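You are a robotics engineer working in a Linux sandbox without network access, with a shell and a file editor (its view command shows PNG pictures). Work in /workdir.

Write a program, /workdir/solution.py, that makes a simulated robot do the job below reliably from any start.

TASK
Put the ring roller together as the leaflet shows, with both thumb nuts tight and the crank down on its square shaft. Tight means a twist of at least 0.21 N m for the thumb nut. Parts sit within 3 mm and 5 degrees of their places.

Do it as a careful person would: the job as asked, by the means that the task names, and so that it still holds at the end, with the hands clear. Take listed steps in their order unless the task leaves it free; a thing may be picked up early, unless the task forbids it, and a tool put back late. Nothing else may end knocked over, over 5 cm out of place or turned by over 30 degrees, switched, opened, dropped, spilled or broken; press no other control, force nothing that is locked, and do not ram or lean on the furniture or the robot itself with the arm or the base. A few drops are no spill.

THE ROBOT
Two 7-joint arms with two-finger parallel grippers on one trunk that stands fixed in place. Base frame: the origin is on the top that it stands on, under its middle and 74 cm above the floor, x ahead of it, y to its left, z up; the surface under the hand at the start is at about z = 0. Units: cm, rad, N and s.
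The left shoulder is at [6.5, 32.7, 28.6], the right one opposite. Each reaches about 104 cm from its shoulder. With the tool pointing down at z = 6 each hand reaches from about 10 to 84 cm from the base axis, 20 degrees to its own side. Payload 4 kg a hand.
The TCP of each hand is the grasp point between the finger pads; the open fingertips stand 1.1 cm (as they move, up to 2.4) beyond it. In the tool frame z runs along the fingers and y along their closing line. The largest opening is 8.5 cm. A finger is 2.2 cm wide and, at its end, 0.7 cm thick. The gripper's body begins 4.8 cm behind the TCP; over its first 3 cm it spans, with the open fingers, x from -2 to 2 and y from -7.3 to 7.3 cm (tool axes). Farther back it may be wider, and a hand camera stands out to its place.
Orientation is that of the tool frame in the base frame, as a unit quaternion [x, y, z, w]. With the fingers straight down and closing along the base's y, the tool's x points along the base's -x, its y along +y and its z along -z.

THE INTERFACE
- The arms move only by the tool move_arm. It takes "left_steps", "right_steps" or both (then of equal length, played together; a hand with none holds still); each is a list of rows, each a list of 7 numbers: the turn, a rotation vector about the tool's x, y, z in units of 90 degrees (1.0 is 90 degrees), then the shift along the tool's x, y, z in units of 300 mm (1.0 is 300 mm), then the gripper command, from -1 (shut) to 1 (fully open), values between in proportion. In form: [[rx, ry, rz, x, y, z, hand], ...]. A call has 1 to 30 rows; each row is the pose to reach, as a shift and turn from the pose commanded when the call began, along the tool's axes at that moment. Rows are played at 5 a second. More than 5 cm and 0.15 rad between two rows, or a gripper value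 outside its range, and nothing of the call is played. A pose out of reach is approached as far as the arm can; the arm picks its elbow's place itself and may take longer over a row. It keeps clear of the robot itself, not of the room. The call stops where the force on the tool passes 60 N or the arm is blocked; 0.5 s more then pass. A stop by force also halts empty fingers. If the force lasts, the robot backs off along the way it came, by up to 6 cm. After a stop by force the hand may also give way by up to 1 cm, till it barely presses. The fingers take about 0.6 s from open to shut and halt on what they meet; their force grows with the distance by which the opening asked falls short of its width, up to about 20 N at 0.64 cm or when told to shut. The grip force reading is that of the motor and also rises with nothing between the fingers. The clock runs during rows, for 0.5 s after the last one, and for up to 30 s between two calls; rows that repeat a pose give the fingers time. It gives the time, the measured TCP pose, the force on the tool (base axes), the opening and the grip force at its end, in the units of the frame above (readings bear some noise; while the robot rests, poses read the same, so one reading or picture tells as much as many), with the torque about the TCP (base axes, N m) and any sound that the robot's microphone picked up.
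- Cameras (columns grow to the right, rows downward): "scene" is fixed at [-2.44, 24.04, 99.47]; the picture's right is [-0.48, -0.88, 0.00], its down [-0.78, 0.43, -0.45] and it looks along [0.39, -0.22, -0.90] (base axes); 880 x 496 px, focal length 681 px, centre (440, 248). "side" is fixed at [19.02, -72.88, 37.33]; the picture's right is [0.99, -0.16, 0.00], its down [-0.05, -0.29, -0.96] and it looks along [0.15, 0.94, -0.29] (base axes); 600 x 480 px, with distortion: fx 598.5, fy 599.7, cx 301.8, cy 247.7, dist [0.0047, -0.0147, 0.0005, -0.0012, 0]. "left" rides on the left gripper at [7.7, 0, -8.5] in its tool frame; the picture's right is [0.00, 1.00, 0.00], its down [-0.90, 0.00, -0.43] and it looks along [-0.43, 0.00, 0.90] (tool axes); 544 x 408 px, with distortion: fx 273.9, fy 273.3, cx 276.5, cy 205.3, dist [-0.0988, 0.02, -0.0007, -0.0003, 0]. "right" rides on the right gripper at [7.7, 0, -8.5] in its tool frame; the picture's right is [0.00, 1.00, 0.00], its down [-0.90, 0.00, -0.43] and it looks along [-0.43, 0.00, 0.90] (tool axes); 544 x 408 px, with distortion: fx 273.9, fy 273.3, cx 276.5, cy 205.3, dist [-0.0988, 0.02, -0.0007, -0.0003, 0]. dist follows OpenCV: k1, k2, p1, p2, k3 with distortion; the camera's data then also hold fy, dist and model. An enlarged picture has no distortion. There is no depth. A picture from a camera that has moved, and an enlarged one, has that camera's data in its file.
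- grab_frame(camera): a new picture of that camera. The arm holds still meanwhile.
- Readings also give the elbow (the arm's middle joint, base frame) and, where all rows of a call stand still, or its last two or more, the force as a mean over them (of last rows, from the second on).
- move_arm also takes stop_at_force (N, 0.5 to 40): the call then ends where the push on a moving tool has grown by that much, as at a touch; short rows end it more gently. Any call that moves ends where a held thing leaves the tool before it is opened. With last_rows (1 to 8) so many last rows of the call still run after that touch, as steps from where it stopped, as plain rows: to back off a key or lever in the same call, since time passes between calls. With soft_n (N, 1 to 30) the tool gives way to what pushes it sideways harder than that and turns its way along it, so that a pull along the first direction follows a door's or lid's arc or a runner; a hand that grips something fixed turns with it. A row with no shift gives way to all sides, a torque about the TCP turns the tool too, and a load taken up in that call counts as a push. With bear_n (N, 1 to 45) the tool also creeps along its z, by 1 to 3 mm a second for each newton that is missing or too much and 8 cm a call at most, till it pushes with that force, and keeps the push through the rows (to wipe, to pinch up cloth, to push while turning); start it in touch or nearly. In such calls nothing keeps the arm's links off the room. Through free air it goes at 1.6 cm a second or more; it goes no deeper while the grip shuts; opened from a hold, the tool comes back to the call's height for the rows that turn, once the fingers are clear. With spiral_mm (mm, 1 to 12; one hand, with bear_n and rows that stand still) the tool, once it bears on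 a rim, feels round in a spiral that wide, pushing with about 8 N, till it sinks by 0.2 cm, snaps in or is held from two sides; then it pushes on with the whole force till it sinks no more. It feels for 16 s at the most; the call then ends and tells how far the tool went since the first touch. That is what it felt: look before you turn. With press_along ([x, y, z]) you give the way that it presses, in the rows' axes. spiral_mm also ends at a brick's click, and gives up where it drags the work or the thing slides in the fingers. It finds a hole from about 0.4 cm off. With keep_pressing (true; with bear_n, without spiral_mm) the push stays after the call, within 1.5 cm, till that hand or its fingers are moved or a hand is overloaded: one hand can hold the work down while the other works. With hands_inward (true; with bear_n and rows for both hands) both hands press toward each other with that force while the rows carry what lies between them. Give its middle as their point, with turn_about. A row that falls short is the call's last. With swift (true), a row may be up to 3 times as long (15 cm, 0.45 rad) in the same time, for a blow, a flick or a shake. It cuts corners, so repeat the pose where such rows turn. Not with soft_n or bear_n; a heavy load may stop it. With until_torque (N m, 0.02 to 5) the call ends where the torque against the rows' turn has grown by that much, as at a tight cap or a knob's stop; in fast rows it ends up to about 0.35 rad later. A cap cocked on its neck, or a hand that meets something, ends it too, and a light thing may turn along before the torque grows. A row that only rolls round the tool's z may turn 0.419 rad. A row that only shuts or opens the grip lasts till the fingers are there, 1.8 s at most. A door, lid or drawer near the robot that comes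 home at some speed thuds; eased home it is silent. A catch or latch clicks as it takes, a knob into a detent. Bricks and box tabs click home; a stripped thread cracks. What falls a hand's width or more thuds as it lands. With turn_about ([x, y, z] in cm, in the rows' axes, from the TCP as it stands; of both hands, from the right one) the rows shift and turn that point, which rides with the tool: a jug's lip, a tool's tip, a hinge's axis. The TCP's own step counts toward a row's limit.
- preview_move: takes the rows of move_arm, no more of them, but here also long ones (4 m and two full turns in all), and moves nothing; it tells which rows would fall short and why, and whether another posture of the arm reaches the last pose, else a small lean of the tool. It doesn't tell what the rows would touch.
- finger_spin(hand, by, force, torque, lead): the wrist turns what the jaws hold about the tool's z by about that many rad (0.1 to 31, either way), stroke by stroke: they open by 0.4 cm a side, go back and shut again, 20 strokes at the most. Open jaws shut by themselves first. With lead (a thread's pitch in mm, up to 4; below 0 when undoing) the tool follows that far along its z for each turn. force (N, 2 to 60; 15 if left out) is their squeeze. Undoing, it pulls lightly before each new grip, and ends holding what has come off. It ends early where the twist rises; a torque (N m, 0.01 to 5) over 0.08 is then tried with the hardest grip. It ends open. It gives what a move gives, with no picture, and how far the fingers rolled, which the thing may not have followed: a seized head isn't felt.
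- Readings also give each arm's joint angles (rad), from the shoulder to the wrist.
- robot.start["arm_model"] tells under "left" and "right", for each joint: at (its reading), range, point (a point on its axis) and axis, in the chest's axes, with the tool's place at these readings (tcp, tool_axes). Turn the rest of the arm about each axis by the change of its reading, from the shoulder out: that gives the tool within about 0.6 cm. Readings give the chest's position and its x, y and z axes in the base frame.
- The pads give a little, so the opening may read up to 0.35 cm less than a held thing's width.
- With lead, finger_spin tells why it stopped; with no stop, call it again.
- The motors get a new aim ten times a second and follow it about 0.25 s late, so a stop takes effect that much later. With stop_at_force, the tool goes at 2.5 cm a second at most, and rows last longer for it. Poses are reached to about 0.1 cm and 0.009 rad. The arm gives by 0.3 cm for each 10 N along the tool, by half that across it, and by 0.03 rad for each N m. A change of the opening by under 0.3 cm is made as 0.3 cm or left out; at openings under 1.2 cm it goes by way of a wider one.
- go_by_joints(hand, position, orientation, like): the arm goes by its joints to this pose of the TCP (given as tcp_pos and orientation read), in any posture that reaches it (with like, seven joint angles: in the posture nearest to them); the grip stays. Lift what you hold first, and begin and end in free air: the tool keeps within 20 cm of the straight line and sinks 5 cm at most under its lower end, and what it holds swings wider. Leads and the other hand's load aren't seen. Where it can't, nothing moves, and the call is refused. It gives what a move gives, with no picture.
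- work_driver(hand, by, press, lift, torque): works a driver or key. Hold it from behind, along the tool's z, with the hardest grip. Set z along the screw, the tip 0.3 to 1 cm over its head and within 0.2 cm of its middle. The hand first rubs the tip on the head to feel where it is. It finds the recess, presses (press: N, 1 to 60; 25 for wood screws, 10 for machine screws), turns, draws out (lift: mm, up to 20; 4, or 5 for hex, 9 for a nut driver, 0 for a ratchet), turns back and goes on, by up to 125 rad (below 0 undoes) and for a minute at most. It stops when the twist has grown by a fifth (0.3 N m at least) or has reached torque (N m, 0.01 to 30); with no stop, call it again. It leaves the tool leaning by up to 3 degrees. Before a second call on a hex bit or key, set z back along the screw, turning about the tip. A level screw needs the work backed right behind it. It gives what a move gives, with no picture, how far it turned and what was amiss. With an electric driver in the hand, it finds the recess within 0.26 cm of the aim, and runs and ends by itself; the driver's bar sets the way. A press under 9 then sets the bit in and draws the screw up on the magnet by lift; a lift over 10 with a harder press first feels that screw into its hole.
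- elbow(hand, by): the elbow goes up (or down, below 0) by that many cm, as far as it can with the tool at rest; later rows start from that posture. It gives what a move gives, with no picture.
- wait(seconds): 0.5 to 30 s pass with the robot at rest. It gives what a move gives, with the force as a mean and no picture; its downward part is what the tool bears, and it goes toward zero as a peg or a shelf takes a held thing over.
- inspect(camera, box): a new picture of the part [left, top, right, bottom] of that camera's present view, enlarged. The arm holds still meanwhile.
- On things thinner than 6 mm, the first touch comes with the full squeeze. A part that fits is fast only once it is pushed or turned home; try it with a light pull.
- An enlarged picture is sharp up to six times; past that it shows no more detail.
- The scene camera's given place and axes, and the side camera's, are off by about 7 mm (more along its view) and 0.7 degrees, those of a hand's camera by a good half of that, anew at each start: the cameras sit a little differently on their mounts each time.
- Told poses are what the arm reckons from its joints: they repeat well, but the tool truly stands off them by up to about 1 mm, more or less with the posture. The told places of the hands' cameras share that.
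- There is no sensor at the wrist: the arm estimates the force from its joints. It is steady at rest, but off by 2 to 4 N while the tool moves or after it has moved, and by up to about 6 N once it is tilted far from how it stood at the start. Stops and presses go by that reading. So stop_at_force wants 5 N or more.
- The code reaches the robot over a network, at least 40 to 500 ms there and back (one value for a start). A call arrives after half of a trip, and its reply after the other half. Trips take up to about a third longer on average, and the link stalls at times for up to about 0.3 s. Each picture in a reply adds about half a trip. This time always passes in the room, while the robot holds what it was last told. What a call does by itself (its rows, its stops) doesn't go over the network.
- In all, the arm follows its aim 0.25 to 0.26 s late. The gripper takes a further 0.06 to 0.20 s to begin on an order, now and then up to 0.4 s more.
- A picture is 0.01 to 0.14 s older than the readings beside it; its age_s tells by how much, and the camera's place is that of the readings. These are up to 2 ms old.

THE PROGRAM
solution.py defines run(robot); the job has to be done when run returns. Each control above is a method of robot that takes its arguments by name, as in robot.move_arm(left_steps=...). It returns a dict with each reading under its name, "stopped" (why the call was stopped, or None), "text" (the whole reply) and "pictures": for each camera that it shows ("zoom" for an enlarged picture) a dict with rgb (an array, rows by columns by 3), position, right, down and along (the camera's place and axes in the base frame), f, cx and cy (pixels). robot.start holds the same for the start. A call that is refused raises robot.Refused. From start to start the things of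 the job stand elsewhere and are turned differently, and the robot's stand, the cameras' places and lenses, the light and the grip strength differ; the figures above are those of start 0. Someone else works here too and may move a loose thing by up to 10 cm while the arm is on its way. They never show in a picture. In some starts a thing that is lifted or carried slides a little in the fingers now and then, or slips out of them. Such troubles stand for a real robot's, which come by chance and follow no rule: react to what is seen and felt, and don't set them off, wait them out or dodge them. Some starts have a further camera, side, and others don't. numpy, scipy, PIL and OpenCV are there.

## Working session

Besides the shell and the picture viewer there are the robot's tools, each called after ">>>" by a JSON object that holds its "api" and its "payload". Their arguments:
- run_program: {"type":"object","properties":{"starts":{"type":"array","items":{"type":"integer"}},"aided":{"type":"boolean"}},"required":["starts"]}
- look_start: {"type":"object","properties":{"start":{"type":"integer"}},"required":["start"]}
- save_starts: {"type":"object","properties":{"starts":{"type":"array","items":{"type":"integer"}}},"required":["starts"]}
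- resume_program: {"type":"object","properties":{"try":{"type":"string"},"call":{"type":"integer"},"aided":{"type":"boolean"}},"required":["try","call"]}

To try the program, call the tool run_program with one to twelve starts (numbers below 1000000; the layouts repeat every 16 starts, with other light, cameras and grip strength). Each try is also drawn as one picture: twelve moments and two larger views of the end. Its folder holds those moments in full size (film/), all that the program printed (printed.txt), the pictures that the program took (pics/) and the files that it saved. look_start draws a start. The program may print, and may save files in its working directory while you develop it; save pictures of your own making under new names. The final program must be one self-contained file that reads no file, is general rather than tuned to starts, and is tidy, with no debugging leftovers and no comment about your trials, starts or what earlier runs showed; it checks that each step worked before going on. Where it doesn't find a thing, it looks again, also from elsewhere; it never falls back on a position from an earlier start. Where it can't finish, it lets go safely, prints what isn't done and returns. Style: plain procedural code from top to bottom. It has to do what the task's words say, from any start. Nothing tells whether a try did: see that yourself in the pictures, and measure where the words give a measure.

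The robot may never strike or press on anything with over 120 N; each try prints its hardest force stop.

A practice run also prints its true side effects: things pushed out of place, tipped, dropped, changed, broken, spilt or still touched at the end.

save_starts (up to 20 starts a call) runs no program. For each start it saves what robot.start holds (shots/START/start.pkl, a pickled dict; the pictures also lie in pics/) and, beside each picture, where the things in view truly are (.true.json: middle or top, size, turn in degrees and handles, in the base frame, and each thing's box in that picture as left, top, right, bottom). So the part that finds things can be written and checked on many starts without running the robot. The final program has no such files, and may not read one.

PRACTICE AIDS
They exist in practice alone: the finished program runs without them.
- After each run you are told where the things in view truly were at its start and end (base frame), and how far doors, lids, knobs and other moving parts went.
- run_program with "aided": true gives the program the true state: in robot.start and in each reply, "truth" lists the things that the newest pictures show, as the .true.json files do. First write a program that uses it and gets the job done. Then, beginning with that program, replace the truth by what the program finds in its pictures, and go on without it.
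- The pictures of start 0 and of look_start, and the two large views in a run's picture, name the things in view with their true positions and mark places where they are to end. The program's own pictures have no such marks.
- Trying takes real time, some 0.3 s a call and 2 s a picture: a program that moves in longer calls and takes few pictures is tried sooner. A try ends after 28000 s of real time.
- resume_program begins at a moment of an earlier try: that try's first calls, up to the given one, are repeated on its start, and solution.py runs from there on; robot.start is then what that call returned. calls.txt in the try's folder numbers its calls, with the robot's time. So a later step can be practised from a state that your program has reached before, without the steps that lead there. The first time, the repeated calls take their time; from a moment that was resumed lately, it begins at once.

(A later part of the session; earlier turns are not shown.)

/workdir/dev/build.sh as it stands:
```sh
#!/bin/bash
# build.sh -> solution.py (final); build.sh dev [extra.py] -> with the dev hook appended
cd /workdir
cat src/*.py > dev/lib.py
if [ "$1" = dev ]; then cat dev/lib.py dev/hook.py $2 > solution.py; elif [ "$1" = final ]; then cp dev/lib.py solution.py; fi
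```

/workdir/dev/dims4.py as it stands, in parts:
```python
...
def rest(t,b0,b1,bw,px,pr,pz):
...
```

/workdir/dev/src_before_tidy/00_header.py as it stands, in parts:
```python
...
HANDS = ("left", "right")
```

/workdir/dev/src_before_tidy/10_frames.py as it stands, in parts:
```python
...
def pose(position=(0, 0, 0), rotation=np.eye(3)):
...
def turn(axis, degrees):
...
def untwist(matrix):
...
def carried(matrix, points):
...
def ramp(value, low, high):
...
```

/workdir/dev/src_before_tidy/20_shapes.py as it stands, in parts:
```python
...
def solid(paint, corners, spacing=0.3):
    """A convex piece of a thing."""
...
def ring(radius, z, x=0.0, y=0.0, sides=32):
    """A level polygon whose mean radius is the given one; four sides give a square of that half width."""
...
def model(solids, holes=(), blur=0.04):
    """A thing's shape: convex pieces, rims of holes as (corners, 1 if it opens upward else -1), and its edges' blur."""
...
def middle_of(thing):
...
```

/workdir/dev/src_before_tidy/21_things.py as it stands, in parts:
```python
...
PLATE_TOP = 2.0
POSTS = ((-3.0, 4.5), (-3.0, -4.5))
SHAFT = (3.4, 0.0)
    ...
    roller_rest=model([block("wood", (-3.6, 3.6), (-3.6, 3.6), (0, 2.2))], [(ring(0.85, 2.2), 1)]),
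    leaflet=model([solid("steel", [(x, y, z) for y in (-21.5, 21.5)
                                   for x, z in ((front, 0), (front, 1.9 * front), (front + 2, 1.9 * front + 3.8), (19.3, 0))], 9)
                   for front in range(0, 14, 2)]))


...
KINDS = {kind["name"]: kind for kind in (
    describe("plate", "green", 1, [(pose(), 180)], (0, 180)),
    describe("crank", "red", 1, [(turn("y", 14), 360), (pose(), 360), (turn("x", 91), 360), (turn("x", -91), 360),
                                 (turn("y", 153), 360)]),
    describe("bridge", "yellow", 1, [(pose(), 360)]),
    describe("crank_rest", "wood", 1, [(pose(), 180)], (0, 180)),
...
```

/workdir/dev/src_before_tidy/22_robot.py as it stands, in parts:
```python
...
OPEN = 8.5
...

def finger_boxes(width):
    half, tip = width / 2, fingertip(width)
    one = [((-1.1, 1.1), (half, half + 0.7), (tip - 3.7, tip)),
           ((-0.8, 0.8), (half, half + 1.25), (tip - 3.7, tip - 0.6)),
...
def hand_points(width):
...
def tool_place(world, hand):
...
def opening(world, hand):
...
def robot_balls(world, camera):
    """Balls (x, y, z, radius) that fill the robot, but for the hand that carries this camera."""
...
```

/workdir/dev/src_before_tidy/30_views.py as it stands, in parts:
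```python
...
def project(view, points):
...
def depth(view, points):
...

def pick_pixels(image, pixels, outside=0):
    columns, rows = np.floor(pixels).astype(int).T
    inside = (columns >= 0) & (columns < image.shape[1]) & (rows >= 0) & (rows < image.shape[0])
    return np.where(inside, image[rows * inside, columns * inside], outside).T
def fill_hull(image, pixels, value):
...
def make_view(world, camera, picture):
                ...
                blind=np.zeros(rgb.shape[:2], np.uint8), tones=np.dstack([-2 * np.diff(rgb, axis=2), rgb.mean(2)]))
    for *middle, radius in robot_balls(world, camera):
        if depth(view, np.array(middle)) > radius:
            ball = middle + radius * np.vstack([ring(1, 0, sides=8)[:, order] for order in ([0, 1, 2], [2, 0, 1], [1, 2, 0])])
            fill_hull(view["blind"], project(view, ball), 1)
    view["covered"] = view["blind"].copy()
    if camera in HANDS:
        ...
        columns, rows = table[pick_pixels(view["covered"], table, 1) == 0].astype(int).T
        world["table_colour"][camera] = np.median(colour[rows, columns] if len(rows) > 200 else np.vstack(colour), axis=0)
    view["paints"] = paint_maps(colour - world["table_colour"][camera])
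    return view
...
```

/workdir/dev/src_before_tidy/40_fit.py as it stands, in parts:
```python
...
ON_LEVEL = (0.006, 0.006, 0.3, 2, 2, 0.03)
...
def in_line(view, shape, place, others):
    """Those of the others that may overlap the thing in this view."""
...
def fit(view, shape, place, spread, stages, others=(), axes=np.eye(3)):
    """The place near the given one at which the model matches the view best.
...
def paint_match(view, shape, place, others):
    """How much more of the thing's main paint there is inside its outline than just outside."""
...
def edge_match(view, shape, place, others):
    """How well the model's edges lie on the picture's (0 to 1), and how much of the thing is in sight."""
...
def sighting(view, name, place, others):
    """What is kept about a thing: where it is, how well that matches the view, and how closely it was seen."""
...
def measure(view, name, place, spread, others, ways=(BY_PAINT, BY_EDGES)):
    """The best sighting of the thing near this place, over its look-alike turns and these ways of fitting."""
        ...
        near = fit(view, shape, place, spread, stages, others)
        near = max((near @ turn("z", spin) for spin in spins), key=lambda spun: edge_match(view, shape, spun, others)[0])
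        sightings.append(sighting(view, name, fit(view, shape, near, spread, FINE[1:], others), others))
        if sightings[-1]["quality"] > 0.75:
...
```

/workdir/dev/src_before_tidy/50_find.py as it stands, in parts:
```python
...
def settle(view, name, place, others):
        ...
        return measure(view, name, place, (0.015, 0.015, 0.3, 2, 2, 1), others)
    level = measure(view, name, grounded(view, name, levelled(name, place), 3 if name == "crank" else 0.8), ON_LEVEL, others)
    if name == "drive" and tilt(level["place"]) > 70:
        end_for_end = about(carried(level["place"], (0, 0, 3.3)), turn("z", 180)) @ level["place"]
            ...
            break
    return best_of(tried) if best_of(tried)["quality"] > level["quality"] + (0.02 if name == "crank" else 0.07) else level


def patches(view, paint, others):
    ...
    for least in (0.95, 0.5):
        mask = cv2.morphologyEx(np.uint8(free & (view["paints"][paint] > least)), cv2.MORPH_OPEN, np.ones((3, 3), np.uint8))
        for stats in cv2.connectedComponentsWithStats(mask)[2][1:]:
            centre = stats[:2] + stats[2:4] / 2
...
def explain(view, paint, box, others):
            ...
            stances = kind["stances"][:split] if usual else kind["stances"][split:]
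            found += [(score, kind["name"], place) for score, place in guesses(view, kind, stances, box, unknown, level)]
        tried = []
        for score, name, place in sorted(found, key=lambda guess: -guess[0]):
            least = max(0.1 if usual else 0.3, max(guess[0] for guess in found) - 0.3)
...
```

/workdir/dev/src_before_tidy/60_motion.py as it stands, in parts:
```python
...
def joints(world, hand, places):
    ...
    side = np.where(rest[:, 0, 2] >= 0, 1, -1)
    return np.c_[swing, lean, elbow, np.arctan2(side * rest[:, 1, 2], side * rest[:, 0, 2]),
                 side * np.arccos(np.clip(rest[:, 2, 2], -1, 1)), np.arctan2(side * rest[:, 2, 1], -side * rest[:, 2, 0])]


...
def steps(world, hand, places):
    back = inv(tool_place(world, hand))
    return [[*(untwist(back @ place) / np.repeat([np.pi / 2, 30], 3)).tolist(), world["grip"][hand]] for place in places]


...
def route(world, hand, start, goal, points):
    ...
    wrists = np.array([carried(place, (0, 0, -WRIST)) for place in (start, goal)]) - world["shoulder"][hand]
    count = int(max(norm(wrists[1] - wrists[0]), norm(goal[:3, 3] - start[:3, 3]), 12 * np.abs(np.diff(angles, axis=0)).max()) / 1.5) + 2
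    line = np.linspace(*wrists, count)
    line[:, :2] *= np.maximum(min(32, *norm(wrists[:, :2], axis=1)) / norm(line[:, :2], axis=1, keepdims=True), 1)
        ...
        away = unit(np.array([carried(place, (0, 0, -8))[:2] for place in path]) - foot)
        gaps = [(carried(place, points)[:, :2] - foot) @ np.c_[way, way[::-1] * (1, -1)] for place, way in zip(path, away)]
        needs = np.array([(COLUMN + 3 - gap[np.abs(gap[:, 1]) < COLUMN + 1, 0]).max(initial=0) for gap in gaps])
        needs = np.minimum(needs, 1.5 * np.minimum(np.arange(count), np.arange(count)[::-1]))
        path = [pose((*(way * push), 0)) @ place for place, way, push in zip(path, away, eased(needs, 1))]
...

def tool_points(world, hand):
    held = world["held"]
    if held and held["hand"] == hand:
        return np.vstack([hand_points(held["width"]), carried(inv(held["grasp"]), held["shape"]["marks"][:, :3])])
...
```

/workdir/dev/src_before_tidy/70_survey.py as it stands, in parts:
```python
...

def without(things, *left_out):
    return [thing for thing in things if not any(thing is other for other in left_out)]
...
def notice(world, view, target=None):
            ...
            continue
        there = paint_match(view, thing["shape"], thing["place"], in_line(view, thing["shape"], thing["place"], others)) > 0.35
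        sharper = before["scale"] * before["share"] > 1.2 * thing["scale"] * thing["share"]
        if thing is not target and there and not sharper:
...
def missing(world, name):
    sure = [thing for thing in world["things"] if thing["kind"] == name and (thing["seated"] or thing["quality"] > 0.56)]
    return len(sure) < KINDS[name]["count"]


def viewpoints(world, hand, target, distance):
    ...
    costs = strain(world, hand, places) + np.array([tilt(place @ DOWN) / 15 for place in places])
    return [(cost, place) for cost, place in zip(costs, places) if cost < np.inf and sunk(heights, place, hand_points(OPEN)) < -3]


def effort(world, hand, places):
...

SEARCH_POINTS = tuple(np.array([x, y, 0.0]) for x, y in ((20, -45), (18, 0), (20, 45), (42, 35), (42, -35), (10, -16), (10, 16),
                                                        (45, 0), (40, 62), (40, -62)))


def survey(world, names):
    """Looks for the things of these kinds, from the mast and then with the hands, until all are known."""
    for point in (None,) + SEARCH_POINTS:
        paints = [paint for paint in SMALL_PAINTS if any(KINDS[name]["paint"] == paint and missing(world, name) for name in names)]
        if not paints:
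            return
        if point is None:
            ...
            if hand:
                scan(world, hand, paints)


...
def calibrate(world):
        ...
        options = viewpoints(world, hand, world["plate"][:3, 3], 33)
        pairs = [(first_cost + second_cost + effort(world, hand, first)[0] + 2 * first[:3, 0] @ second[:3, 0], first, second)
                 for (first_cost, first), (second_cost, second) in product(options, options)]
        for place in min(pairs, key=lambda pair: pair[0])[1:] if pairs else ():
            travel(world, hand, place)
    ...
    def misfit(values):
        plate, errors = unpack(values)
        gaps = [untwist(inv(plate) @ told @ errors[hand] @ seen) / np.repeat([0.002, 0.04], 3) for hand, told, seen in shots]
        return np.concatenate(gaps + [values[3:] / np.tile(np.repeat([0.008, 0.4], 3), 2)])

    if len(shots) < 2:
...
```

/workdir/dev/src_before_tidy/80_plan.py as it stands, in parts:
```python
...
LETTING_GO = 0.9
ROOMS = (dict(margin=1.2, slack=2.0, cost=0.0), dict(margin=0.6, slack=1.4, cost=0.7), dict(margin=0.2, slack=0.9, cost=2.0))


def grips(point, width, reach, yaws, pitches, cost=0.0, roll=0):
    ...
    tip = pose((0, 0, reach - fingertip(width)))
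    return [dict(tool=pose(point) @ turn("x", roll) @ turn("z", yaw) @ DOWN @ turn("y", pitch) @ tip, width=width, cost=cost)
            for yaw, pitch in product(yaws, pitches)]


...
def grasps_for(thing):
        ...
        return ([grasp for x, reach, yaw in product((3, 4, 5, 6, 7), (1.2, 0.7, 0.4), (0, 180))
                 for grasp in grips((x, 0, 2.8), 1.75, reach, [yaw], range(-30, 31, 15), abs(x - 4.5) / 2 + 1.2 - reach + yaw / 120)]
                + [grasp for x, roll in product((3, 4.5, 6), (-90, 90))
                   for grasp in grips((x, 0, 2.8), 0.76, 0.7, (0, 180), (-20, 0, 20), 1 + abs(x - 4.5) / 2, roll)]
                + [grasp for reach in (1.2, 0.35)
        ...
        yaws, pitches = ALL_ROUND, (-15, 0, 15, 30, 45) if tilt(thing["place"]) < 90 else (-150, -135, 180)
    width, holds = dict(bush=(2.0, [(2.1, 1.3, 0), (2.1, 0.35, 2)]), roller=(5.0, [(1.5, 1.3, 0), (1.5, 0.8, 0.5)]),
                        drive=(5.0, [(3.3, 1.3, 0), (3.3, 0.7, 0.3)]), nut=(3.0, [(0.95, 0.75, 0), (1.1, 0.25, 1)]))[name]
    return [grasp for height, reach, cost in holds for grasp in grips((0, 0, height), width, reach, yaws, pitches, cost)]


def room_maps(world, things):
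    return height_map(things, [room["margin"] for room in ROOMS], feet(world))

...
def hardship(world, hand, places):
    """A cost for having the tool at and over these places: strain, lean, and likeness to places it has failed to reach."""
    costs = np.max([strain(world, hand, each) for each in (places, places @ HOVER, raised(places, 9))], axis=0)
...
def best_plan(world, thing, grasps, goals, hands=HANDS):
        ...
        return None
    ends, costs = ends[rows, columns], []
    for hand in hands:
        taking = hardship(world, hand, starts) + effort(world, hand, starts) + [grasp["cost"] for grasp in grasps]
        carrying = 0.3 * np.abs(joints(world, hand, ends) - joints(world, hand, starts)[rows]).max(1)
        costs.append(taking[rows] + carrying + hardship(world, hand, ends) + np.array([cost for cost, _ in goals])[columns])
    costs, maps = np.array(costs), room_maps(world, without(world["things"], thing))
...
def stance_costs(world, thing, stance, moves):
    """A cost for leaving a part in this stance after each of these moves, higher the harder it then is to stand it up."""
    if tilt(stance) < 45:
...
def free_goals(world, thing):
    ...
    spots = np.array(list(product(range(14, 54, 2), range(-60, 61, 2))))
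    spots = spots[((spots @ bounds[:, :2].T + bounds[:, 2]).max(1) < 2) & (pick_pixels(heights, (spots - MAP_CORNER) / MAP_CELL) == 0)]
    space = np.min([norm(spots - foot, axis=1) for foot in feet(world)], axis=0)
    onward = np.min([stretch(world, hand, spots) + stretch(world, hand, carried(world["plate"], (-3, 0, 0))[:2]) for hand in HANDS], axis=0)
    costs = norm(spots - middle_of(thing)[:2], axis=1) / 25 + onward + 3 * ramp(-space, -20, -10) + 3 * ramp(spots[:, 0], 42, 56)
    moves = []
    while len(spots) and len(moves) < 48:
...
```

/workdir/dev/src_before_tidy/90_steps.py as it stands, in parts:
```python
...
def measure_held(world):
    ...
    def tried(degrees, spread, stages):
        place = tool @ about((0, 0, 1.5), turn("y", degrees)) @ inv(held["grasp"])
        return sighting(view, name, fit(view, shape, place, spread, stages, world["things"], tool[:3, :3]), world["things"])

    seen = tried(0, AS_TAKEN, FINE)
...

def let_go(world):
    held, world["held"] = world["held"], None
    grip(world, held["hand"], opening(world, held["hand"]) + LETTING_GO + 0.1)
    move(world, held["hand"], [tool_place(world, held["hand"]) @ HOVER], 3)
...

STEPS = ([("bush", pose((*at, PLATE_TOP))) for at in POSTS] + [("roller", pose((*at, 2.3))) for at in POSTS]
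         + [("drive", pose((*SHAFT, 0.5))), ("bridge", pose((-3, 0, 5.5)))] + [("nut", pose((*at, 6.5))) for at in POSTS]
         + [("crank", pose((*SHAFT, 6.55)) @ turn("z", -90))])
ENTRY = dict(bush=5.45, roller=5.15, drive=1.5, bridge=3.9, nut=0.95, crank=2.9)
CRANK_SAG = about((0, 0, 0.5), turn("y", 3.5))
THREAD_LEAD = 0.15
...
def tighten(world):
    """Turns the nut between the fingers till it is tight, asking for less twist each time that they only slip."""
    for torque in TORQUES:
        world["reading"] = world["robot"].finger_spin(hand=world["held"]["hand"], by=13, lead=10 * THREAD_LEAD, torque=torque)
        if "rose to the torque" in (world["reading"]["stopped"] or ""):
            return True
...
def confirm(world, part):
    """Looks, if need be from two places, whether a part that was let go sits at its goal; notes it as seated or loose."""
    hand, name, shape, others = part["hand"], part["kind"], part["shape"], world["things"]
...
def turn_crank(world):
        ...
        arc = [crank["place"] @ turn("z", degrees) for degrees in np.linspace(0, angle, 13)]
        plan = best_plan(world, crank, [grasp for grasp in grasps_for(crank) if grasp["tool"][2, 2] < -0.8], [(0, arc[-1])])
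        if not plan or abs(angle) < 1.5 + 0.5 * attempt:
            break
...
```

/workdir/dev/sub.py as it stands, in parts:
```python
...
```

```bash
cd /workdir; python - <<'E'
import sys; sys.path.insert(0,'dev')
from sub import sub
sub('src/21_things.py','''    leaflet=model([solid("steel", [(x, y, z) for y in (-21.5, 21.5)
                                   for x, z in ((front, 0), (front, 1.9 * front), (front + 2, 1.9 * front + 3.8), (19.3, 0))], 9)
                   for front in range(0, 14, 2)]))
''','''    leaflet=model([solid("steel", [(x, y, z) for y in (-21.5, 21.5)
                                   for x, z in ((at, 0), (at, 1.9 * at), (at + 2, 1.9 * at + 3.8), (19.3, 0))], 9)
                   for at in range(0, 14, 2)]))
''')
sub('src/22_robot.py','''def finger_boxes(width):
''','''def finger_boxes(width):
    """Boxes, as ranges of x, y and z in the tool frame, that fill the fingers at this opening."""
''')
sub('src/30_views.py','''def pick_pixels(image, pixels, outside=0):
''','''def pick_pixels(image, pixels, outside=0):
    """The image's values at these pixels, or the given value where they lie outside it."""
''')
sub('src/30_views.py','''    for *middle, radius in robot_balls(world, camera):
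        if depth(view, np.array(middle)) > radius:
            ball = middle + radius * np.vstack([ring(1, 0, sides=8)[:, order] for order in ([0, 1, 2], [2, 0, 1], [1, 2, 0])])
            fill_hull(view["blind"], project(view, ball), 1)
''','''    ball = np.vstack([np.roll(ring(1, 0, sides=8), shift, axis=1) for shift in range(3)])
    for *middle, radius in robot_balls(world, camera):
        if depth(view, np.array(middle)) > radius:
            fill_hull(view["blind"], project(view, middle + radius * ball), 1)
''')
sub('src/30_views.py','''        world["table_colour"][camera] = np.median(colour[rows, columns] if len(rows) > 200 else np.vstack(colour), axis=0)
''','''        samples = colour[rows, columns] if len(rows) > 200 else np.vstack(colour)
        world["table_colour"][camera] = np.median(samples, axis=0)
''')
sub('src/40_fit.py','''        near = max((near @ turn("z", spin) for spin in spins), key=lambda spun: edge_match(view, shape, spun, others)[0])
''','''        spun = [near @ turn("z", spin) for spin in spins]
        near = max(spun, key=lambda each: edge_match(view, shape, each, others)[0])
''')
sub('src/50_find.py','''    level = measure(view, name, grounded(view, name, levelled(name, place), 3 if name == "crank" else 0.8), ON_LEVEL, others)
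''','''    reach, lead = (3, 0.02) if name == "crank" else (0.8, 0.07)
    level = measure(view, name, grounded(view, name, levelled(name, place), reach), ON_LEVEL, others)
''')
sub('src/50_find.py','''    return best_of(tried) if best_of(tried)["quality"] > level["quality"] + (0.02 if name == "crank" else 0.07) else level
''','''    return best_of(tried) if best_of(tried)["quality"] > level["quality"] + lead else level
''')
sub('src/50_find.py','''        mask = cv2.morphologyEx(np.uint8(free & (view["paints"][paint] > least)), cv2.MORPH_OPEN, np.ones((3, 3), np.uint8))
''','''        mask = np.uint8(free & (view["paints"][paint] > least))
        mask = cv2.morphologyEx(mask, cv2.MORPH_OPEN, np.ones((3, 3), np.uint8))
''')
sub('src/50_find.py','''            found += [(score, kind["name"], place) for score, place in guesses(view, kind, stances, box, unknown, level)]
''','''            found += [(score, kind["name"], place)
                      for score, place in guesses(view, kind, stances, box, unknown, level)]
''')
sub('src/60_motion.py','''    return np.c_[swing, lean, elbow, np.arctan2(side * rest[:, 1, 2], side * rest[:, 0, 2]),
                 side * np.arccos(np.clip(rest[:, 2, 2], -1, 1)), np.arctan2(side * rest[:, 2, 1], -side * rest[:, 2, 0])]
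''','''    twisted = np.arctan2(side * rest[:, 1, 2], side * rest[:, 0, 2])
    bend = side * np.arccos(np.clip(rest[:, 2, 2], -1, 1))
    roll = np.arctan2(side * rest[:, 2, 1], -side * rest[:, 2, 0])
    return np.c_[swing, lean, elbow, twisted, bend, roll]
''')
sub('src/60_motion.py','''    back = inv(tool_place(world, hand))
    return [[*(untwist(back @ place) / np.repeat([np.pi / 2, 30], 3)).tolist(), world["grip"][hand]] for place in places]
''','''    """These tool places as rows for move_arm."""
    back, units = inv(tool_place(world, hand)), np.repeat([np.pi / 2, 30], 3)
    return [[*(untwist(back @ place) / units).tolist(), world["grip"][hand]] for place in places]
''')
sub('src/60_motion.py','''    count = int(max(norm(wrists[1] - wrists[0]), norm(goal[:3, 3] - start[:3, 3]), 12 * np.abs(np.diff(angles, axis=0)).max()) / 1.5) + 2
''','''    length = max(norm(wrists[1] - wrists[0]), norm((goal - start)[:3, 3]), 12 * np.abs(angles[1] - angles[0]).max())
    count = int(length / 1.5) + 2
''')
sub('src/60_motion.py','''        gaps = [(carried(place, points)[:, :2] - foot) @ np.c_[way, way[::-1] * (1, -1)] for place, way in zip(path, away)]
''','''        gaps = [(carried(place, points)[:, :2] - foot) @ np.c_[way, way[::-1] * (1, -1)]
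                for place, way in zip(path, away)]
''')
sub('src/60_motion.py','''def tool_points(world, hand):
''','''def tool_points(world, hand):
    """Points on the hand and on what it holds, in the tool frame."""
''')
sub('src/70_survey.py','''        there = paint_match(view, thing["shape"], thing["place"], in_line(view, thing["shape"], thing["place"], others)) > 0.35
''','''        near = in_line(view, thing["shape"], thing["place"], others)
        there = paint_match(view, thing["shape"], thing["place"], near) > 0.35
''')
sub('src/70_survey.py','''    sure = [thing for thing in world["things"] if thing["kind"] == name and (thing["seated"] or thing["quality"] > 0.56)]
    return len(sure) < KINDS[name]["count"]
''','''    """Whether fewer things of this kind are known for sure than there should be."""
    sure = [thing["seated"] or thing["quality"] > 0.56 for thing in world["things"] if thing["kind"] == name]
    return sum(sure) < KINDS[name]["count"]
''')
sub('src/70_survey.py','''    return [(cost, place) for cost, place in zip(costs, places) if cost < np.inf and sunk(heights, place, hand_points(OPEN)) < -3]
''','''    return [(cost, place) for cost, place in zip(costs, places)
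            if cost < np.inf and sunk(heights, place, hand_points(OPEN)) < -3]
''')
sub('src/70_survey.py','''SEARCH_POINTS = tuple(np.array([x, y, 0.0]) for x, y in ((20, -45), (18, 0), (20, 45), (42, 35), (42, -35), (10, -16), (10, 16),
                                                        (45, 0), (40, 62), (40, -62)))


def survey''','''def survey''')
sub('src/70_survey.py','''def without(things, *left_out):''','''SEARCH_POINTS = [np.array([x, y, 0.0]) for x, y in ((20, -45), (18, 0), (20, 45), (42, 35), (42, -35),
                                                    (10, -16), (10, 16), (45, 0), (40, 62), (40, -62))]


def without(things, *left_out):''')
sub('src/70_survey.py','''    for point in (None,) + SEARCH_POINTS:
        paints = [paint for paint in SMALL_PAINTS if any(KINDS[name]["paint"] == paint and missing(world, name) for name in names)]
        if not paints:
''','''    for point in [None] + SEARCH_POINTS:
        wanted = {KINDS[name]["paint"] for name in names if missing(world, name)}
        if not wanted:
''')
sub('src/70_survey.py','''                scan(world, hand, paints)
''','''                scan(world, hand, [paint for paint in SMALL_PAINTS if paint in wanted])
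''')
sub('src/70_survey.py','''        pairs = [(first_cost + second_cost + effort(world, hand, first)[0] + 2 * first[:3, 0] @ second[:3, 0], first, second)
                 for (first_cost, first), (second_cost, second) in product(options, options)]
''','''        pairs = [(cost + other_cost + effort(world, hand, first)[0] + 2 * first[:3, 0] @ second[:3, 0], first, second)
                 for (cost, first), (other_cost, second) in product(options, options)]
''')
sub('src/70_survey.py','''        gaps = [untwist(inv(plate) @ told @ errors[hand] @ seen) / np.repeat([0.002, 0.04], 3) for hand, told, seen in shots]
''','''        gaps = [untwist(inv(plate) @ told @ errors[hand] @ seen) / np.repeat([0.002, 0.04], 3)
                for hand, told, seen in shots]
''')
sub('src/80_plan.py','''ROOMS = (dict(margin=1.2, slack=2.0, cost=0.0), dict(margin=0.6, slack=1.4, cost=0.7), dict(margin=0.2, slack=0.9, cost=2.0))
''','''ROOMS = (dict(margin=1.2, slack=2.0, cost=0.0), dict(margin=0.6, slack=1.4, cost=0.7),
         dict(margin=0.2, slack=0.9, cost=2.0))
''')
sub('src/80_plan.py','''    return [dict(tool=pose(point) @ turn("x", roll) @ turn("z", yaw) @ DOWN @ turn("y", pitch) @ tip, width=width, cost=cost)
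            for yaw, pitch in product(yaws, pitches)]
''','''    return [dict(tool=pose(point) @ turn("x", roll) @ turn("z", yaw) @ DOWN @ turn("y", pitch) @ tip,
                 width=width, cost=cost) for yaw, pitch in product(yaws, pitches)]
''')
sub('src/80_plan.py','''                 for grasp in grips((x, 0, 2.8), 1.75, reach, [yaw], range(-30, 31, 15), abs(x - 4.5) / 2 + 1.2 - reach + yaw / 120)]
''','''                 for grasp in grips((x, 0, 2.8), 1.75, reach, [yaw], range(-30, 31, 15),
                                    abs(x - 4.5) / 2 + 1.2 - reach + yaw / 120)]
''')
sub('src/80_plan.py','''    width, holds = dict(bush=(2.0, [(2.1, 1.3, 0), (2.1, 0.35, 2)]), roller=(5.0, [(1.5, 1.3, 0), (1.5, 0.8, 0.5)]),
                        drive=(5.0, [(3.3, 1.3, 0), (3.3, 0.7, 0.3)]), nut=(3.0, [(0.95, 0.75, 0), (1.1, 0.25, 1)]))[name]
    return [grasp for height, reach, cost in holds for grasp in grips((0, 0, height), width, reach, yaws, pitches, cost)]
''','''    width, holds = dict(bush=(2.0, [(2.1, 1.3, 0), (2.1, 0.35, 2)]),
                        roller=(5.0, [(1.5, 1.3, 0), (1.5, 0.8, 0.5)]),
                        drive=(5.0, [(3.3, 1.3, 0), (3.3, 0.7, 0.3)]),
                        nut=(3.0, [(0.95, 0.75, 0), (1.1, 0.25, 1)]))[name]
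    return [grasp for height, reach, cost in holds
            for grasp in grips((0, 0, height), width, reach, yaws, pitches, cost)]
''')
sub('src/80_plan.py','''    """A cost for having the tool at and over these places: strain, lean, and likeness to places it has failed to reach."""''',
'''    """A cost for having the tool at and over these places: strain, lean, and likeness to places it failed to reach."""''')
sub('src/80_plan.py','''    ends, costs = ends[rows, columns], []
''','''    ends, goal_costs, costs = ends[rows, columns], np.array([cost for cost, _ in goals])[columns], []
''')
sub('src/80_plan.py','''hardship(world, hand, ends) + np.array([cost for cost, _ in goals])[columns])''','''hardship(world, hand, ends) + goal_costs)''')
sub('src/80_plan.py','''    """A cost for leaving a part in this stance after each of these moves, higher the harder it then is to stand it up."""''',
'''    """A cost for leaving a part in this stance after each of these moves: how hard it then is to stand it up."""''')
sub('src/80_plan.py','''    spots = spots[((spots @ bounds[:, :2].T + bounds[:, 2]).max(1) < 2) & (pick_pixels(heights, (spots - MAP_CORNER) / MAP_CELL) == 0)]
''','''    spots = spots[(spots @ bounds[:, :2].T + bounds[:, 2]).max(1) < 2]
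    spots = spots[pick_pixels(heights, (spots - MAP_CORNER) / MAP_CELL) == 0]
''')
sub('src/80_plan.py','''    onward = np.min([stretch(world, hand, spots) + stretch(world, hand, carried(world["plate"], (-3, 0, 0))[:2]) for hand in HANDS], axis=0)
    costs = norm(spots - middle_of(thing)[:2], axis=1) / 25 + onward + 3 * ramp(-space, -20, -10) + 3 * ramp(spots[:, 0], 42, 56)
''','''    posts = carried(world["plate"], (-3, 0, 0))[:2]
    costs = np.min([stretch(world, hand, spots) + stretch(world, hand, posts) for hand in HANDS], axis=0)
    costs += norm(spots - middle_of(thing)[:2], axis=1) / 25 + 3 * ramp(-space, -20, -10) + 3 * ramp(spots[:, 0], 42, 56)
''')
sub('src/90_steps.py','''        return sighting(view, name, fit(view, shape, place, spread, stages, world["things"], tool[:3, :3]), world["things"])
''','''        place = fit(view, shape, place, spread, stages, world["things"], tool[:3, :3])
        return sighting(view, name, place, world["things"])
''')
sub('src/90_steps.py','''STEPS = ([("bush", pose((*at, PLATE_TOP))) for at in POSTS] + [("roller", pose((*at, 2.3))) for at in POSTS]
         + [("drive", pose((*SHAFT, 0.5))), ("bridge", pose((-3, 0, 5.5)))] + [("nut", pose((*at, 6.5))) for at in POSTS]
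         + [("crank", pose((*SHAFT, 6.55)) @ turn("z", -90))])
''','''STEPS = (*(("bush", pose((*at, PLATE_TOP))) for at in POSTS),
         *(("roller", pose((*at, 2.3))) for at in POSTS),
         ("drive", pose((*SHAFT, 0.5))),
         ("bridge", pose((-3, 0, 5.5))),
         *(("nut", pose((*at, 6.5))) for at in POSTS),
         ("crank", pose((*SHAFT, 6.55)) @ turn("z", -90)))
''')
sub('src/90_steps.py','''    for torque in TORQUES:
        world["reading"] = world["robot"].finger_spin(hand=world["held"]["hand"], by=13, lead=10 * THREAD_LEAD, torque=torque)
''','''    hand = world["held"]["hand"]
    for torque in TORQUES:
        world["reading"] = world["robot"].finger_spin(hand=hand, by=13, lead=10 * THREAD_LEAD, torque=torque)
''')
sub('src/90_steps.py','''    """Looks, if need be from two places, whether a part that was let go sits at its goal; notes it as seated or loose."""''',
'''    """Looks, if need be from two places, whether a part that was let go is at its goal; notes it as seated or loose."""''')
sub('src/90_steps.py','''        plan = best_plan(world, crank, [grasp for grasp in grasps_for(crank) if grasp["tool"][2, 2] < -0.8], [(0, arc[-1])])
''','''        grasps = [grasp for grasp in grasps_for(crank) if grasp["tool"][2, 2] < -0.8]
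        plan = best_plan(world, crank, grasps, [(0, arc[-1])])
''')
sub('src/90_steps.py','''def let_go(world):
''','''def let_go(world):
    """Opens the fingers a little and draws the hand back from the part."""
''')
E
awk 'length>120{print FILENAME":"FNR": "length" "$0}' src/*.py; dev/build.sh lib; cd dev; time python t_logic.py 2>&1 | cut -c1-330
```

```text
src/80_plan.py:136: 121     costs += norm(spots - middle_of(thing)[:2], axis=1) / 25 + 3 * ramp(-space, -20, -10) + 3 * ramp(spots[:, 0], 42, 56)
0 cpu 9 rows 670 bush/l c3.7 t15/15 o2.0 | bush/l c3.1 t0/0 o2.0 | roller/r c0.2 t0/0 o2.0 | roller/r c0.3 t0/0 o2.0 | drive[18 -2]/l c30.8 t0/0 o2.0 ASIDE[ 32 -14] t90 | drive[ 28 -14]/l c9.1 t45/45 o2.0 yaw-150 | bridge/l c1.4 t0/0 o2.0 | nut/l c2.9 t0/0 o2.0 | nut/r c0.8 t0/0 o2.0 | crank[ 42 -18]/r c9.0 t30/30 o2.0 w2.3 yaw-
1 cpu 5 rows 514 bush/r c2.9 t15/15 o2.0 | bush/r c1.6 t0/0 o2.0 | roller/r c0.1 t0/0 o2.0 | roller/r c0.9 t0/0 o2.0 | drive/l c0.5 t0/0 o2.0 yaw0 | bridge/l c0.3 t0/0 o2.0 | nut/l c0.3 t0/0 o2.0 | nut/l c1.3 t0/0 o2.0 | crank/l c4.3 t20/15 o2.0 w1.8 yaw-90 | turn True []
2 cpu 5 rows 526 bush/r c4.2 t15/15 o2.0 | bush/r c3.2 t0/0 o2.0 | roller/r c2.1 t15/15 o2.0 | roller/l c0.7 t0/0 o2.0 | drive/l c2.0 t0/0 o2.0 yaw0 | bridge/l c0.2 t0/0 o2.0 | nut/l c0.2 t0/0 o2.0 | nut/l c1.0 t0/0 o2.0 | crank/r c2.2 t6/15 o2.0 w1.8 yaw-90 | turn True []
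3 cpu 7 rows 719 bush/r c3.9 t15/15 o2.0 | bush/l c2.2 t0/0 o2.0 | roller/l c0.7 t0/0 o2.0 | roller/r c0.9 t0/0 o2.0 | drive/r c0.9 t0/0 o2.0 yaw-90 | bridge/l c1.0 t0/0 o2.0 | nut/l c1.6 t0/0 o2.0 | nut/r c1.1 t0/0 o2.0 | crank/l c2.7 t3/15 o2.0 w1.8 yaw-90 | turn True []
4 cpu 7 rows 525 bush/r c2.7 t0/0 o2.0 | bush/r c3.0 t0/0 o2.0 | roller/r c0.1 t0/0 o2.0 | roller/r c1.0 t0/0 o2.0 | drive/l c0.5 t0/0 o2.0 yaw180 | bridge/l c0.5 t0/0 o2.0 | nut/l c1.4 t0/0 o2.0 | nut/l c2.1 t0/0 o2.0 | crank/l c2.6 t3/15 o2.0 w1.8 yaw-90 | turn True []
5 cpu 9 rows 626 bush/r c2.2 t0/0 o2.0 | bush/r c2.1 t0/0 o2.0 | roller[11 45]/r c6.8 t30/30 o0.9 | roller/r c1.8 t0/0 o2.0 | drive/r c0.8 t0/0 o2.0 yaw180 | bridge/r c2.6 t0/0 o2.0 | nut[28 51]/l c5.4 t0/0 o2.0 | nut[27 42]/l c4.7 t15/15 o2.0 ASIDE[20  4] t0 | nut/r c1.2 t0/0 o2.0 | crank[35 23]/l c9.1 t29/30 o2.0 w2.3 yaw-90 |
6 cpu 13 rows 856 bush/r c0.8 t0/0 o2.0 | bush/r c0.8 t0/0 o2.0 | roller/r c2.4 t15/15 o2.0 | roller/r c0.3 t0/0 o2.0 | drive/l c0.7 t0/0 o2.0 yaw-90 | bridge/l c0.6 t0/0 o2.0 | nut[33 36]/l c4.5 t0/0 o2.0 | nut/r c3.1 t15/15 o2.0 ASIDE[38 28] t0 | nut/r c1.0 t0/0 o2.0 | crank[ 42 -11]/l c21.4 t1/1 o0.9 w0.8 ASIDE[ 25 -20] t91 |
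7 cpu 6 rows 726 bush/l c2.2 t0/0 o2.0 | bush/l c3.9 t15/15 o2.0 | roller/l c0.9 t0/0 o2.0 | roller/l c1.3 t0/0 o2.0 | drive[ 28 -42]/r c9.2 t45/45 o2.0 yaw135 | bridge/l c0.7 t0/0 o2.0 | nut/r c0.8 t0/0 o2.0 | nut/r c0.9 t0/0 o2.0 | crank/l c1.2 t13/0 o2.0 w1.8 yaw-135 | crank/r c1.6 t0/0 o2.0 w1.8 yaw-90 | turn True []
8 cpu 6 rows 682 bush/r c1.1 t0/0 o2.0 | bush/l c3.8 t15/15 o2.0 | roller/r c0.1 t0/0 o2.0 | roller/l c0.5 t0/0 o2.0 | drive/r c0.6 t0/0 o2.0 yaw0 | bridge/l c0.2 t0/0 o2.0 | nut/l c1.5 t0/0 o2.0 | nut/r c2.7 t0/0 o1.4 | crank[39 -6]/r c8.6 t33/30 o2.0 w2.3 yaw-90 | turn True []
9 cpu 6 rows 602 bush/l c3.8 t15/15 o2.0 | bush/l c3.7 t15/15 o2.0 | roller/r c2.2 t15/15 o2.0 | roller/l c2.4 t15/15 o2.0 | drive/l c1.2 t0/0 o2.0 yaw0 | bridge/r c0.6 t0/0 o2.0 | nut/r c0.8 t0/0 o2.0 | nut[31 43]/l c4.6 t0/0 o2.0 | crank/l c2.2 t1/15 o2.0 w1.8 yaw-90 | turn True []
10 cpu 8 rows 606 bush/r c1.0 t0/0 o2.0 | bush/r c2.9 t0/0 o2.0 | roller/r c0.4 t0/0 o2.0 | roller/r c0.9 t0/0 o2.0 | drive/l c0.5 t0/0 o2.0 yaw180 | bridge/l c0.2 t0/0 o2.0 | nut/l c1.2 t0/0 o2.0 | nut/r c3.0 t15/15 o2.0 ASIDE[14 14] t0 | nut/r c0.9 t0/0 o2.0 | crank/r c2.1 t2/15 o2.0 w1.8 yaw-90 | turn True []
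11 cpu 7 rows 734 bush[12 26]/r c4.7 t15/15 o1.4 | bush/r c2.2 t0/0 o2.0 | roller[ 9 48]/r c5.4 t30/30 o1.4 | roller/l c2.3 t15/15 o2.0 | drive/r c0.6 t0/0 o2.0 yaw0 | bridge/r c1.1 t0/0 o2.0 | nut[24 63]/l c4.8 t0/0 o2.0 ASIDE[44 16] t0 | nut/r c2.2 t0/0 o2.0 | nut/r c0.1 t0/0 o2.0 | crank/l c3.9 t6/15 o1.4 w1.8 yaw-90 | turn T
12 cpu 9 rows 662 bush/r c0.9 t0/0 o2.0 | bush/r c1.5 t0/0 o2.0 | roller/r c0.2 t0/0 o2.0 | roller/r c1.3 t0/0 o2.0 | drive/r c2.1 t15/15 o2.0 yaw0 | crank[ 17 -20]/l c5.6 t11/14 o2.0 w1.8 ASIDE[29 25] t14 | bridge/l c0.2 t0/0 o2.0 | nut/r c0.1 t0/0 o2.0 | nut/r c3.8 t15/15 o2.0 ASIDE[14 14] t0 | nut/r c0.2 t0/0 o2.0 | crank/r c
13 cpu 14 rows 794 bush/l c2.2 t0/0 o2.0 | bush/l c3.6 t15/15 o2.0 | roller/l c1.4 t0/0 o2.0 | roller/r c1.0 t0/0 o2.0 | drive/l c0.5 t0/0 o2.0 yaw-90 | bridge/l c0.4 t0/0 o2.0 | nut/r c1.9 t0/0 o2.0 | nut/r c1.1 t0/0 o2.0 | crank[ 42 -15]/r c22.8 t4/1 o0.9 w0.8 ASIDE[37 12] t91 | crank[38 18]/l c11.9 t46/47 o2.0 w2.3 ASIDE[33 2
14 cpu 9 rows 718 bush[ 38 -53]/l c7.8 t45/45 o2.0 | bush/l c0.9 t0/0 o2.0 | roller/l c4.0 t30/30 o2.0 | roller/r c3.4 t15/15 o2.0 | drive/l c2.1 t15/15 o2.0 yaw180 | bridge/l c0.9 t0/0 o2.0 | nut[ 13 -56]/r c4.5 t15/15 o2.0 ASIDE[ 30 -24] t0 | nut/r c3.3 t15/15 o2.0 ASIDE[ 34 -20] t0 | nut/l c0.8 t0/0 o2.0 | nut/l c0.8 t0/0 o2.
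15 cpu 9 rows 748 bush/r c3.3 t0/0 o2.0 | bush/r c2.2 t0/0 o2.0 | roller/l c2.2 t15/15 o2.0 | roller/l c2.2 t0/0 o2.0 | drive[ 31 -30]/r c7.9 t45/45 o2.0 yaw150 | crank/r c2.0 t5/1 o2.0 w1.8 ASIDE[ 8 14] t14 | bridge/l c1.6 t0/0 o2.0 | nut[26 50]/l c6.3 t0/0 o2.0 | nut/l c0.9 t0/0 o2.0 | crank/r c1.5 t1/15 o2.0 w1.8 yaw-120 | cr
real	1m33.408s
user	2m6.598s
sys	0m4.140s
```

```bash
cd /workdir; python - <<'E'
import sys; sys.path.insert(0,'dev')
from sub import sub
sub('src/80_plan.py','''    costs += norm(spots - middle_of(thing)[:2], axis=1) / 25 + 3 * ramp(-space, -20, -10) + 3 * ramp(spots[:, 0], 42, 56)
''','''    costs += 3 * ramp(-space, -20, -10) + 3 * ramp(spots[:, 0], 42, 56)
    costs += norm(spots - middle_of(thing)[:2], axis=1) / 25
''')
E
echo '{}' > dev/cfg.json; dev/build.sh dev; python -c "import ast;ast.parse(open('solution.py').read())"; cd dev; python t_logic.py 13 | cut -c1-100
```

```text
13 cpu 14 rows 794 bush/l c2.2 t0/0 o2.0 | bush/l c3.6 t15/15 o2.0 | roller/l c1.4 t0/0 o2.0 | rolle
```

>>> {"api": "run_program", "payload": {"starts": [83,84,89,90], "aided": false}}

```text
start 83: the program ran to its end; ended at 518 s after 273 calls; force stops 0; side effects: none; picture: runs/016_start83/film.png
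truly, at the start (base frame, cm): bronze bush middle [13.2, 27.4, 1.8], turned 52.0 degrees; grooved roller middle [40.0, 15.0, 1.5], turned 144.0 degrees; bronze bush middle [48.6, 14.9, 1.8], turned -75.0 degrees; grooved roller middle [14.5, 10.0, 1.5], turned -156.0 degrees; knurled drive roller middle [41.7, -42.3, 4.5], turned -127.0 degrees; bridge plate middle [21.3, -26.5, 0.5], turned 2.0 degrees; crank middle [15.7, -18.8, 2.9], turned 53.0 degrees; thumb nut middle [43.5, 30.9, 0.8], turned -85.0 degrees; thumb nut middle [22.1, 28.1, 0.8], turned -7.0 degrees; leaflet middle [60.4, -16.2, 13.3], turned -97.0 degrees; crank rest middle [40.5, -27.5, 1.8], turned -90.0 degrees; roller rest middle [27.5, -39.0, 1.1], turned -90.0 degrees
truly, at the end (base frame, cm): bronze bush middle [28.3, -8.5, 3.8], turned 67.0 degrees; grooved roller middle [28.3, -8.5, 3.8], turned 172.0 degrees; bronze bush middle [28.2, 0.5, 3.8], turned -77.0 degrees; grooved roller middle [28.2, 0.6, 3.8], turned -169.0 degrees; knurled drive roller middle [34.6, -4.0, 5.0], turned -91.0 degrees; bridge plate middle [31.6, -4.0, 6.0], turned -90.0 degrees; crank middle [34.5, -9.1, 10.5], turned -91.0 degrees; thumb nut middle [28.2, 0.5, 7.2], turned -32.0 degrees; thumb nut middle [28.2, -8.5, 7.2], turned -9.0 degrees; roller rest middle [27.5, -39.0, 1.1], turned -90.0 degrees
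step 0 bush call 27 clock 59.4
step 1 bush call 42 clock 83.2
step 2 roller call 59 clock 111.7
step 3 roller call 74 clock 128.9
step 4 drive call 89 clock 146.4
step 5 bridge call 104 clock 165.2
step 6 nut call 121 clock 193.2
step 7 nut call 176 clock 317.8
step 8 crank call 252 clock 476.5
The ring roller is put together.
clock 517.9 real 1742

start 84: the program ran to its end; ended at 569 s after 251 calls; force stops 0; side effects: none; picture: runs/016_start84/film.png
truly, at the start (base frame, cm): bronze bush middle [16.7, 1.9, 1.8], turned 41.0 degrees; grooved roller middle [21.5, 10.5, 1.5], turned 95.0 degrees; bronze bush middle [19.2, 31.9, 1.8], turned 41.0 degrees; grooved roller middle [41.6, 8.1, 1.5], turned 109.0 degrees; knurled drive roller middle [29.7, -17.7, 4.5], turned -168.0 degrees; bridge plate middle [9.5, -17.3, 0.5], turned 153.0 degrees; crank middle [45.0, -7.1, 2.9], turned 101.0 degrees; thumb nut middle [39.7, 16.3, 0.8], turned -147.0 degrees; thumb nut middle [40.0, 36.3, 0.8], turned 154.0 degrees; leaflet middle [61.9, 4.1, 13.3], turned -92.0 degrees; rolled steel ring middle [63.9, 42.9, 2.4], turned -79.0 degrees; rolled steel ring middle [64.0, 43.0, 0.8], turned -90.0 degrees; crank rest middle [40.5, -27.5, 1.8], turned -90.0 degrees; roller rest middle [27.5, -39.0, 1.1], turned -90.0 degrees
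truly, at the end (base frame, cm): bronze bush middle [28.2, -8.4, 3.8], turned 11.0 degrees; grooved roller middle [28.2, 0.4, 3.8], turned 93.0 degrees; bronze bush middle [28.2, 0.5, 3.8], turned -36.0 degrees; grooved roller middle [28.2, -8.5, 3.8], turned 92.0 degrees; knurled drive roller middle [34.6, -4.0, 5.0], turned 180.0 degrees; bridge plate middle [31.6, -4.0, 6.0], turned -90.0 degrees; crank middle [34.5, -9.1, 10.4], turned -90.0 degrees; thumb nut middle [28.2, -8.5, 7.2], turned -62.0 degrees; thumb nut middle [28.2, 0.5, 7.2], turned -137.0 degrees; roller rest middle [27.5, -39.0, 1.1], turned -90.0 degrees
step 0 bush call 30 clock 67.9
step 1 bush call 46 clock 106.2
step 2 roller call 61 clock 129.7
step 3 roller call 76 clock 155.4
step 4 drive call 91 clock 177.9
step 5 bridge call 107 clock 208.8
step 6 nut call 122 clock 236.2
step 7 nut call 177 clock 377.8
step 8 crank call 232 clock 533.7
The ring roller is put together.
clock 568.4 real 1923

start 89: the program ran to its end; ended at 526 s after 263 calls; force stops 0; side effects: none; picture: runs/016_start89/film.png
truly, at the start (base frame, cm): bronze bush middle [40.6, 32.6, 1.8], turned 67.0 degrees; grooved roller middle [23.0, 39.9, 1.5], turned 133.0 degrees; bronze bush middle [39.4, 41.9, 1.8], turned 145.0 degrees; grooved roller middle [28.0, 61.2, 1.5], turned -143.0 degrees; knurled drive roller middle [13.0, -12.5, 4.5], turned -42.0 degrees; bridge plate middle [12.8, 16.1, 0.5], turned -145.0 degrees; crank middle [41.1, 28.1, 2.9], turned 162.0 degrees; thumb nut middle [19.8, 28.5, 0.8], turned 65.0 degrees; thumb nut middle [31.1, 42.7, 0.8], turned -66.0 degrees; crank rest middle [40.5, -7.5, 1.8], turned -90.0 degrees; leaflet middle [61.7, 25.2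, 13.3], turned -86.0 degrees; rolled steel ring middle [63.9, 62.9, 2.4], turned -79.0 degrees; rolled steel ring middle [64.0, 63.0, 0.8], turned -90.0 degrees; roller rest middle [27.5, -19.0, 1.1], turned -90.0 degrees
truly, at the end (base frame, cm): bronze bush middle [28.2, 11.5, 3.8], turned -49.0 degrees; grooved roller middle [28.2, 20.5, 3.8], turned 106.0 degrees; bronze bush middle [28.2, 20.5, 3.8], turned 102.0 degrees; grooved roller middle [28.2, 11.5, 3.8], turned 130.0 degrees; knurled drive roller middle [34.6, 16.0, 5.0], turned 1.0 degrees; bridge plate middle [31.6, 16.0, 6.0], turned -90.0 degrees; crank middle [34.7, 10.9, 10.3], turned -89.0 degrees; thumb nut middle [28.2, 11.5, 7.2], turned 162.0 degrees; thumb nut middle [28.2, 20.5, 7.2], turned -71.0 degrees
step 0 bush call 33 clock 65.1
step 1 bush call 49 clock 90.4
step 2 roller call 64 clock 114.7
step 3 roller call 81 clock 145.3
step 4 drive call 98 clock 173.6
step 5 bridge call 113 clock 192.1
step 6 nut call 130 clock 222.4
step 7 nut call 187 clock 357.6
step 8 crank call 244 clock 496.0
The ring roller is put together.
clock 526.1 real 1743

start 90: the program ran to its end; ended at 547 s after 270 calls; force stops 0; side effects: none; picture: runs/016_start90/film.png
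truly, at the start (base frame, cm): bronze bush middle [28.7, 28.3, 1.8], turned -164.0 degrees; grooved roller middle [14.9, 5.7, 1.5], turned 143.0 degrees; bronze bush middle [30.3, 33.2, 1.8], turned -172.0 degrees; grooved roller middle [29.6, 20.8, 1.5], turned -92.0 degrees; knurled drive roller middle [25.7, -22.0, 4.5], turned -155.0 degrees; bridge plate middle [11.2, -17.0, 0.5], turned -98.0 degrees; crank middle [37.8, -33.7, 2.9], turned -173.0 degrees; thumb nut middle [39.3, 5.7, 0.8], turned -162.0 degrees; thumb nut middle [4.7, 8.5, 0.8], turned 134.0 degrees; leaflet middle [53.4, 3.2, 13.3], turned -90.0 degrees; crank rest middle [35.5, -22.5, 1.8], turned -90.0 degrees; rolled steel ring middle [58.9, 47.9, 2.4], turned -79.0 degrees; rolled steel ring middle [59.0, 48.0, 0.8], turned -90.0 degrees; roller rest middle [22.5, -34.0, 1.1], turned -90.0 degrees; grease tin middle [62.0, -41.0, 4.3], turned -102.0 degrees
truly, at the end (base frame, cm): bronze bush middle [23.2, -3.5, 3.8], turned -163.0 degrees; grooved roller middle [23.2, 5.4, 3.8], turned 128.0 degrees; bronze bush middle [23.2, 5.5, 3.8], turned 97.0 degrees; grooved roller middle [23.3, -3.4, 3.8], turned -43.0 degrees; knurled drive roller middle [29.6, 1.0, 5.0], turned -179.0 degrees; bridge plate middle [26.6, 1.1, 6.0], turned -90.0 degrees; crank middle [29.8, -4.0, 10.3], turned -89.0 degrees; thumb nut middle [23.2, 5.5, 7.2], turned -79.0 degrees; thumb nut middle [23.2, -3.5, 7.2], turned -143.0 degrees; roller rest middle [22.5, -34.0, 1.1], turned -90.0 degrees
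step 0 bush call 28 clock 62.9
step 1 bush call 43 clock 89.8
step 2 roller call 60 clock 120.5
step 3 roller call 78 clock 148.5
step 4 drive call 93 clock 169.0
step 5 bridge call 111 clock 205.6
step 6 nut call 126 clock 228.2
step 7 nut call 181 clock 348.7
step 8 crank call 252 clock 513.1
The ring roller is put together.
clock 546.5 real 1827
```

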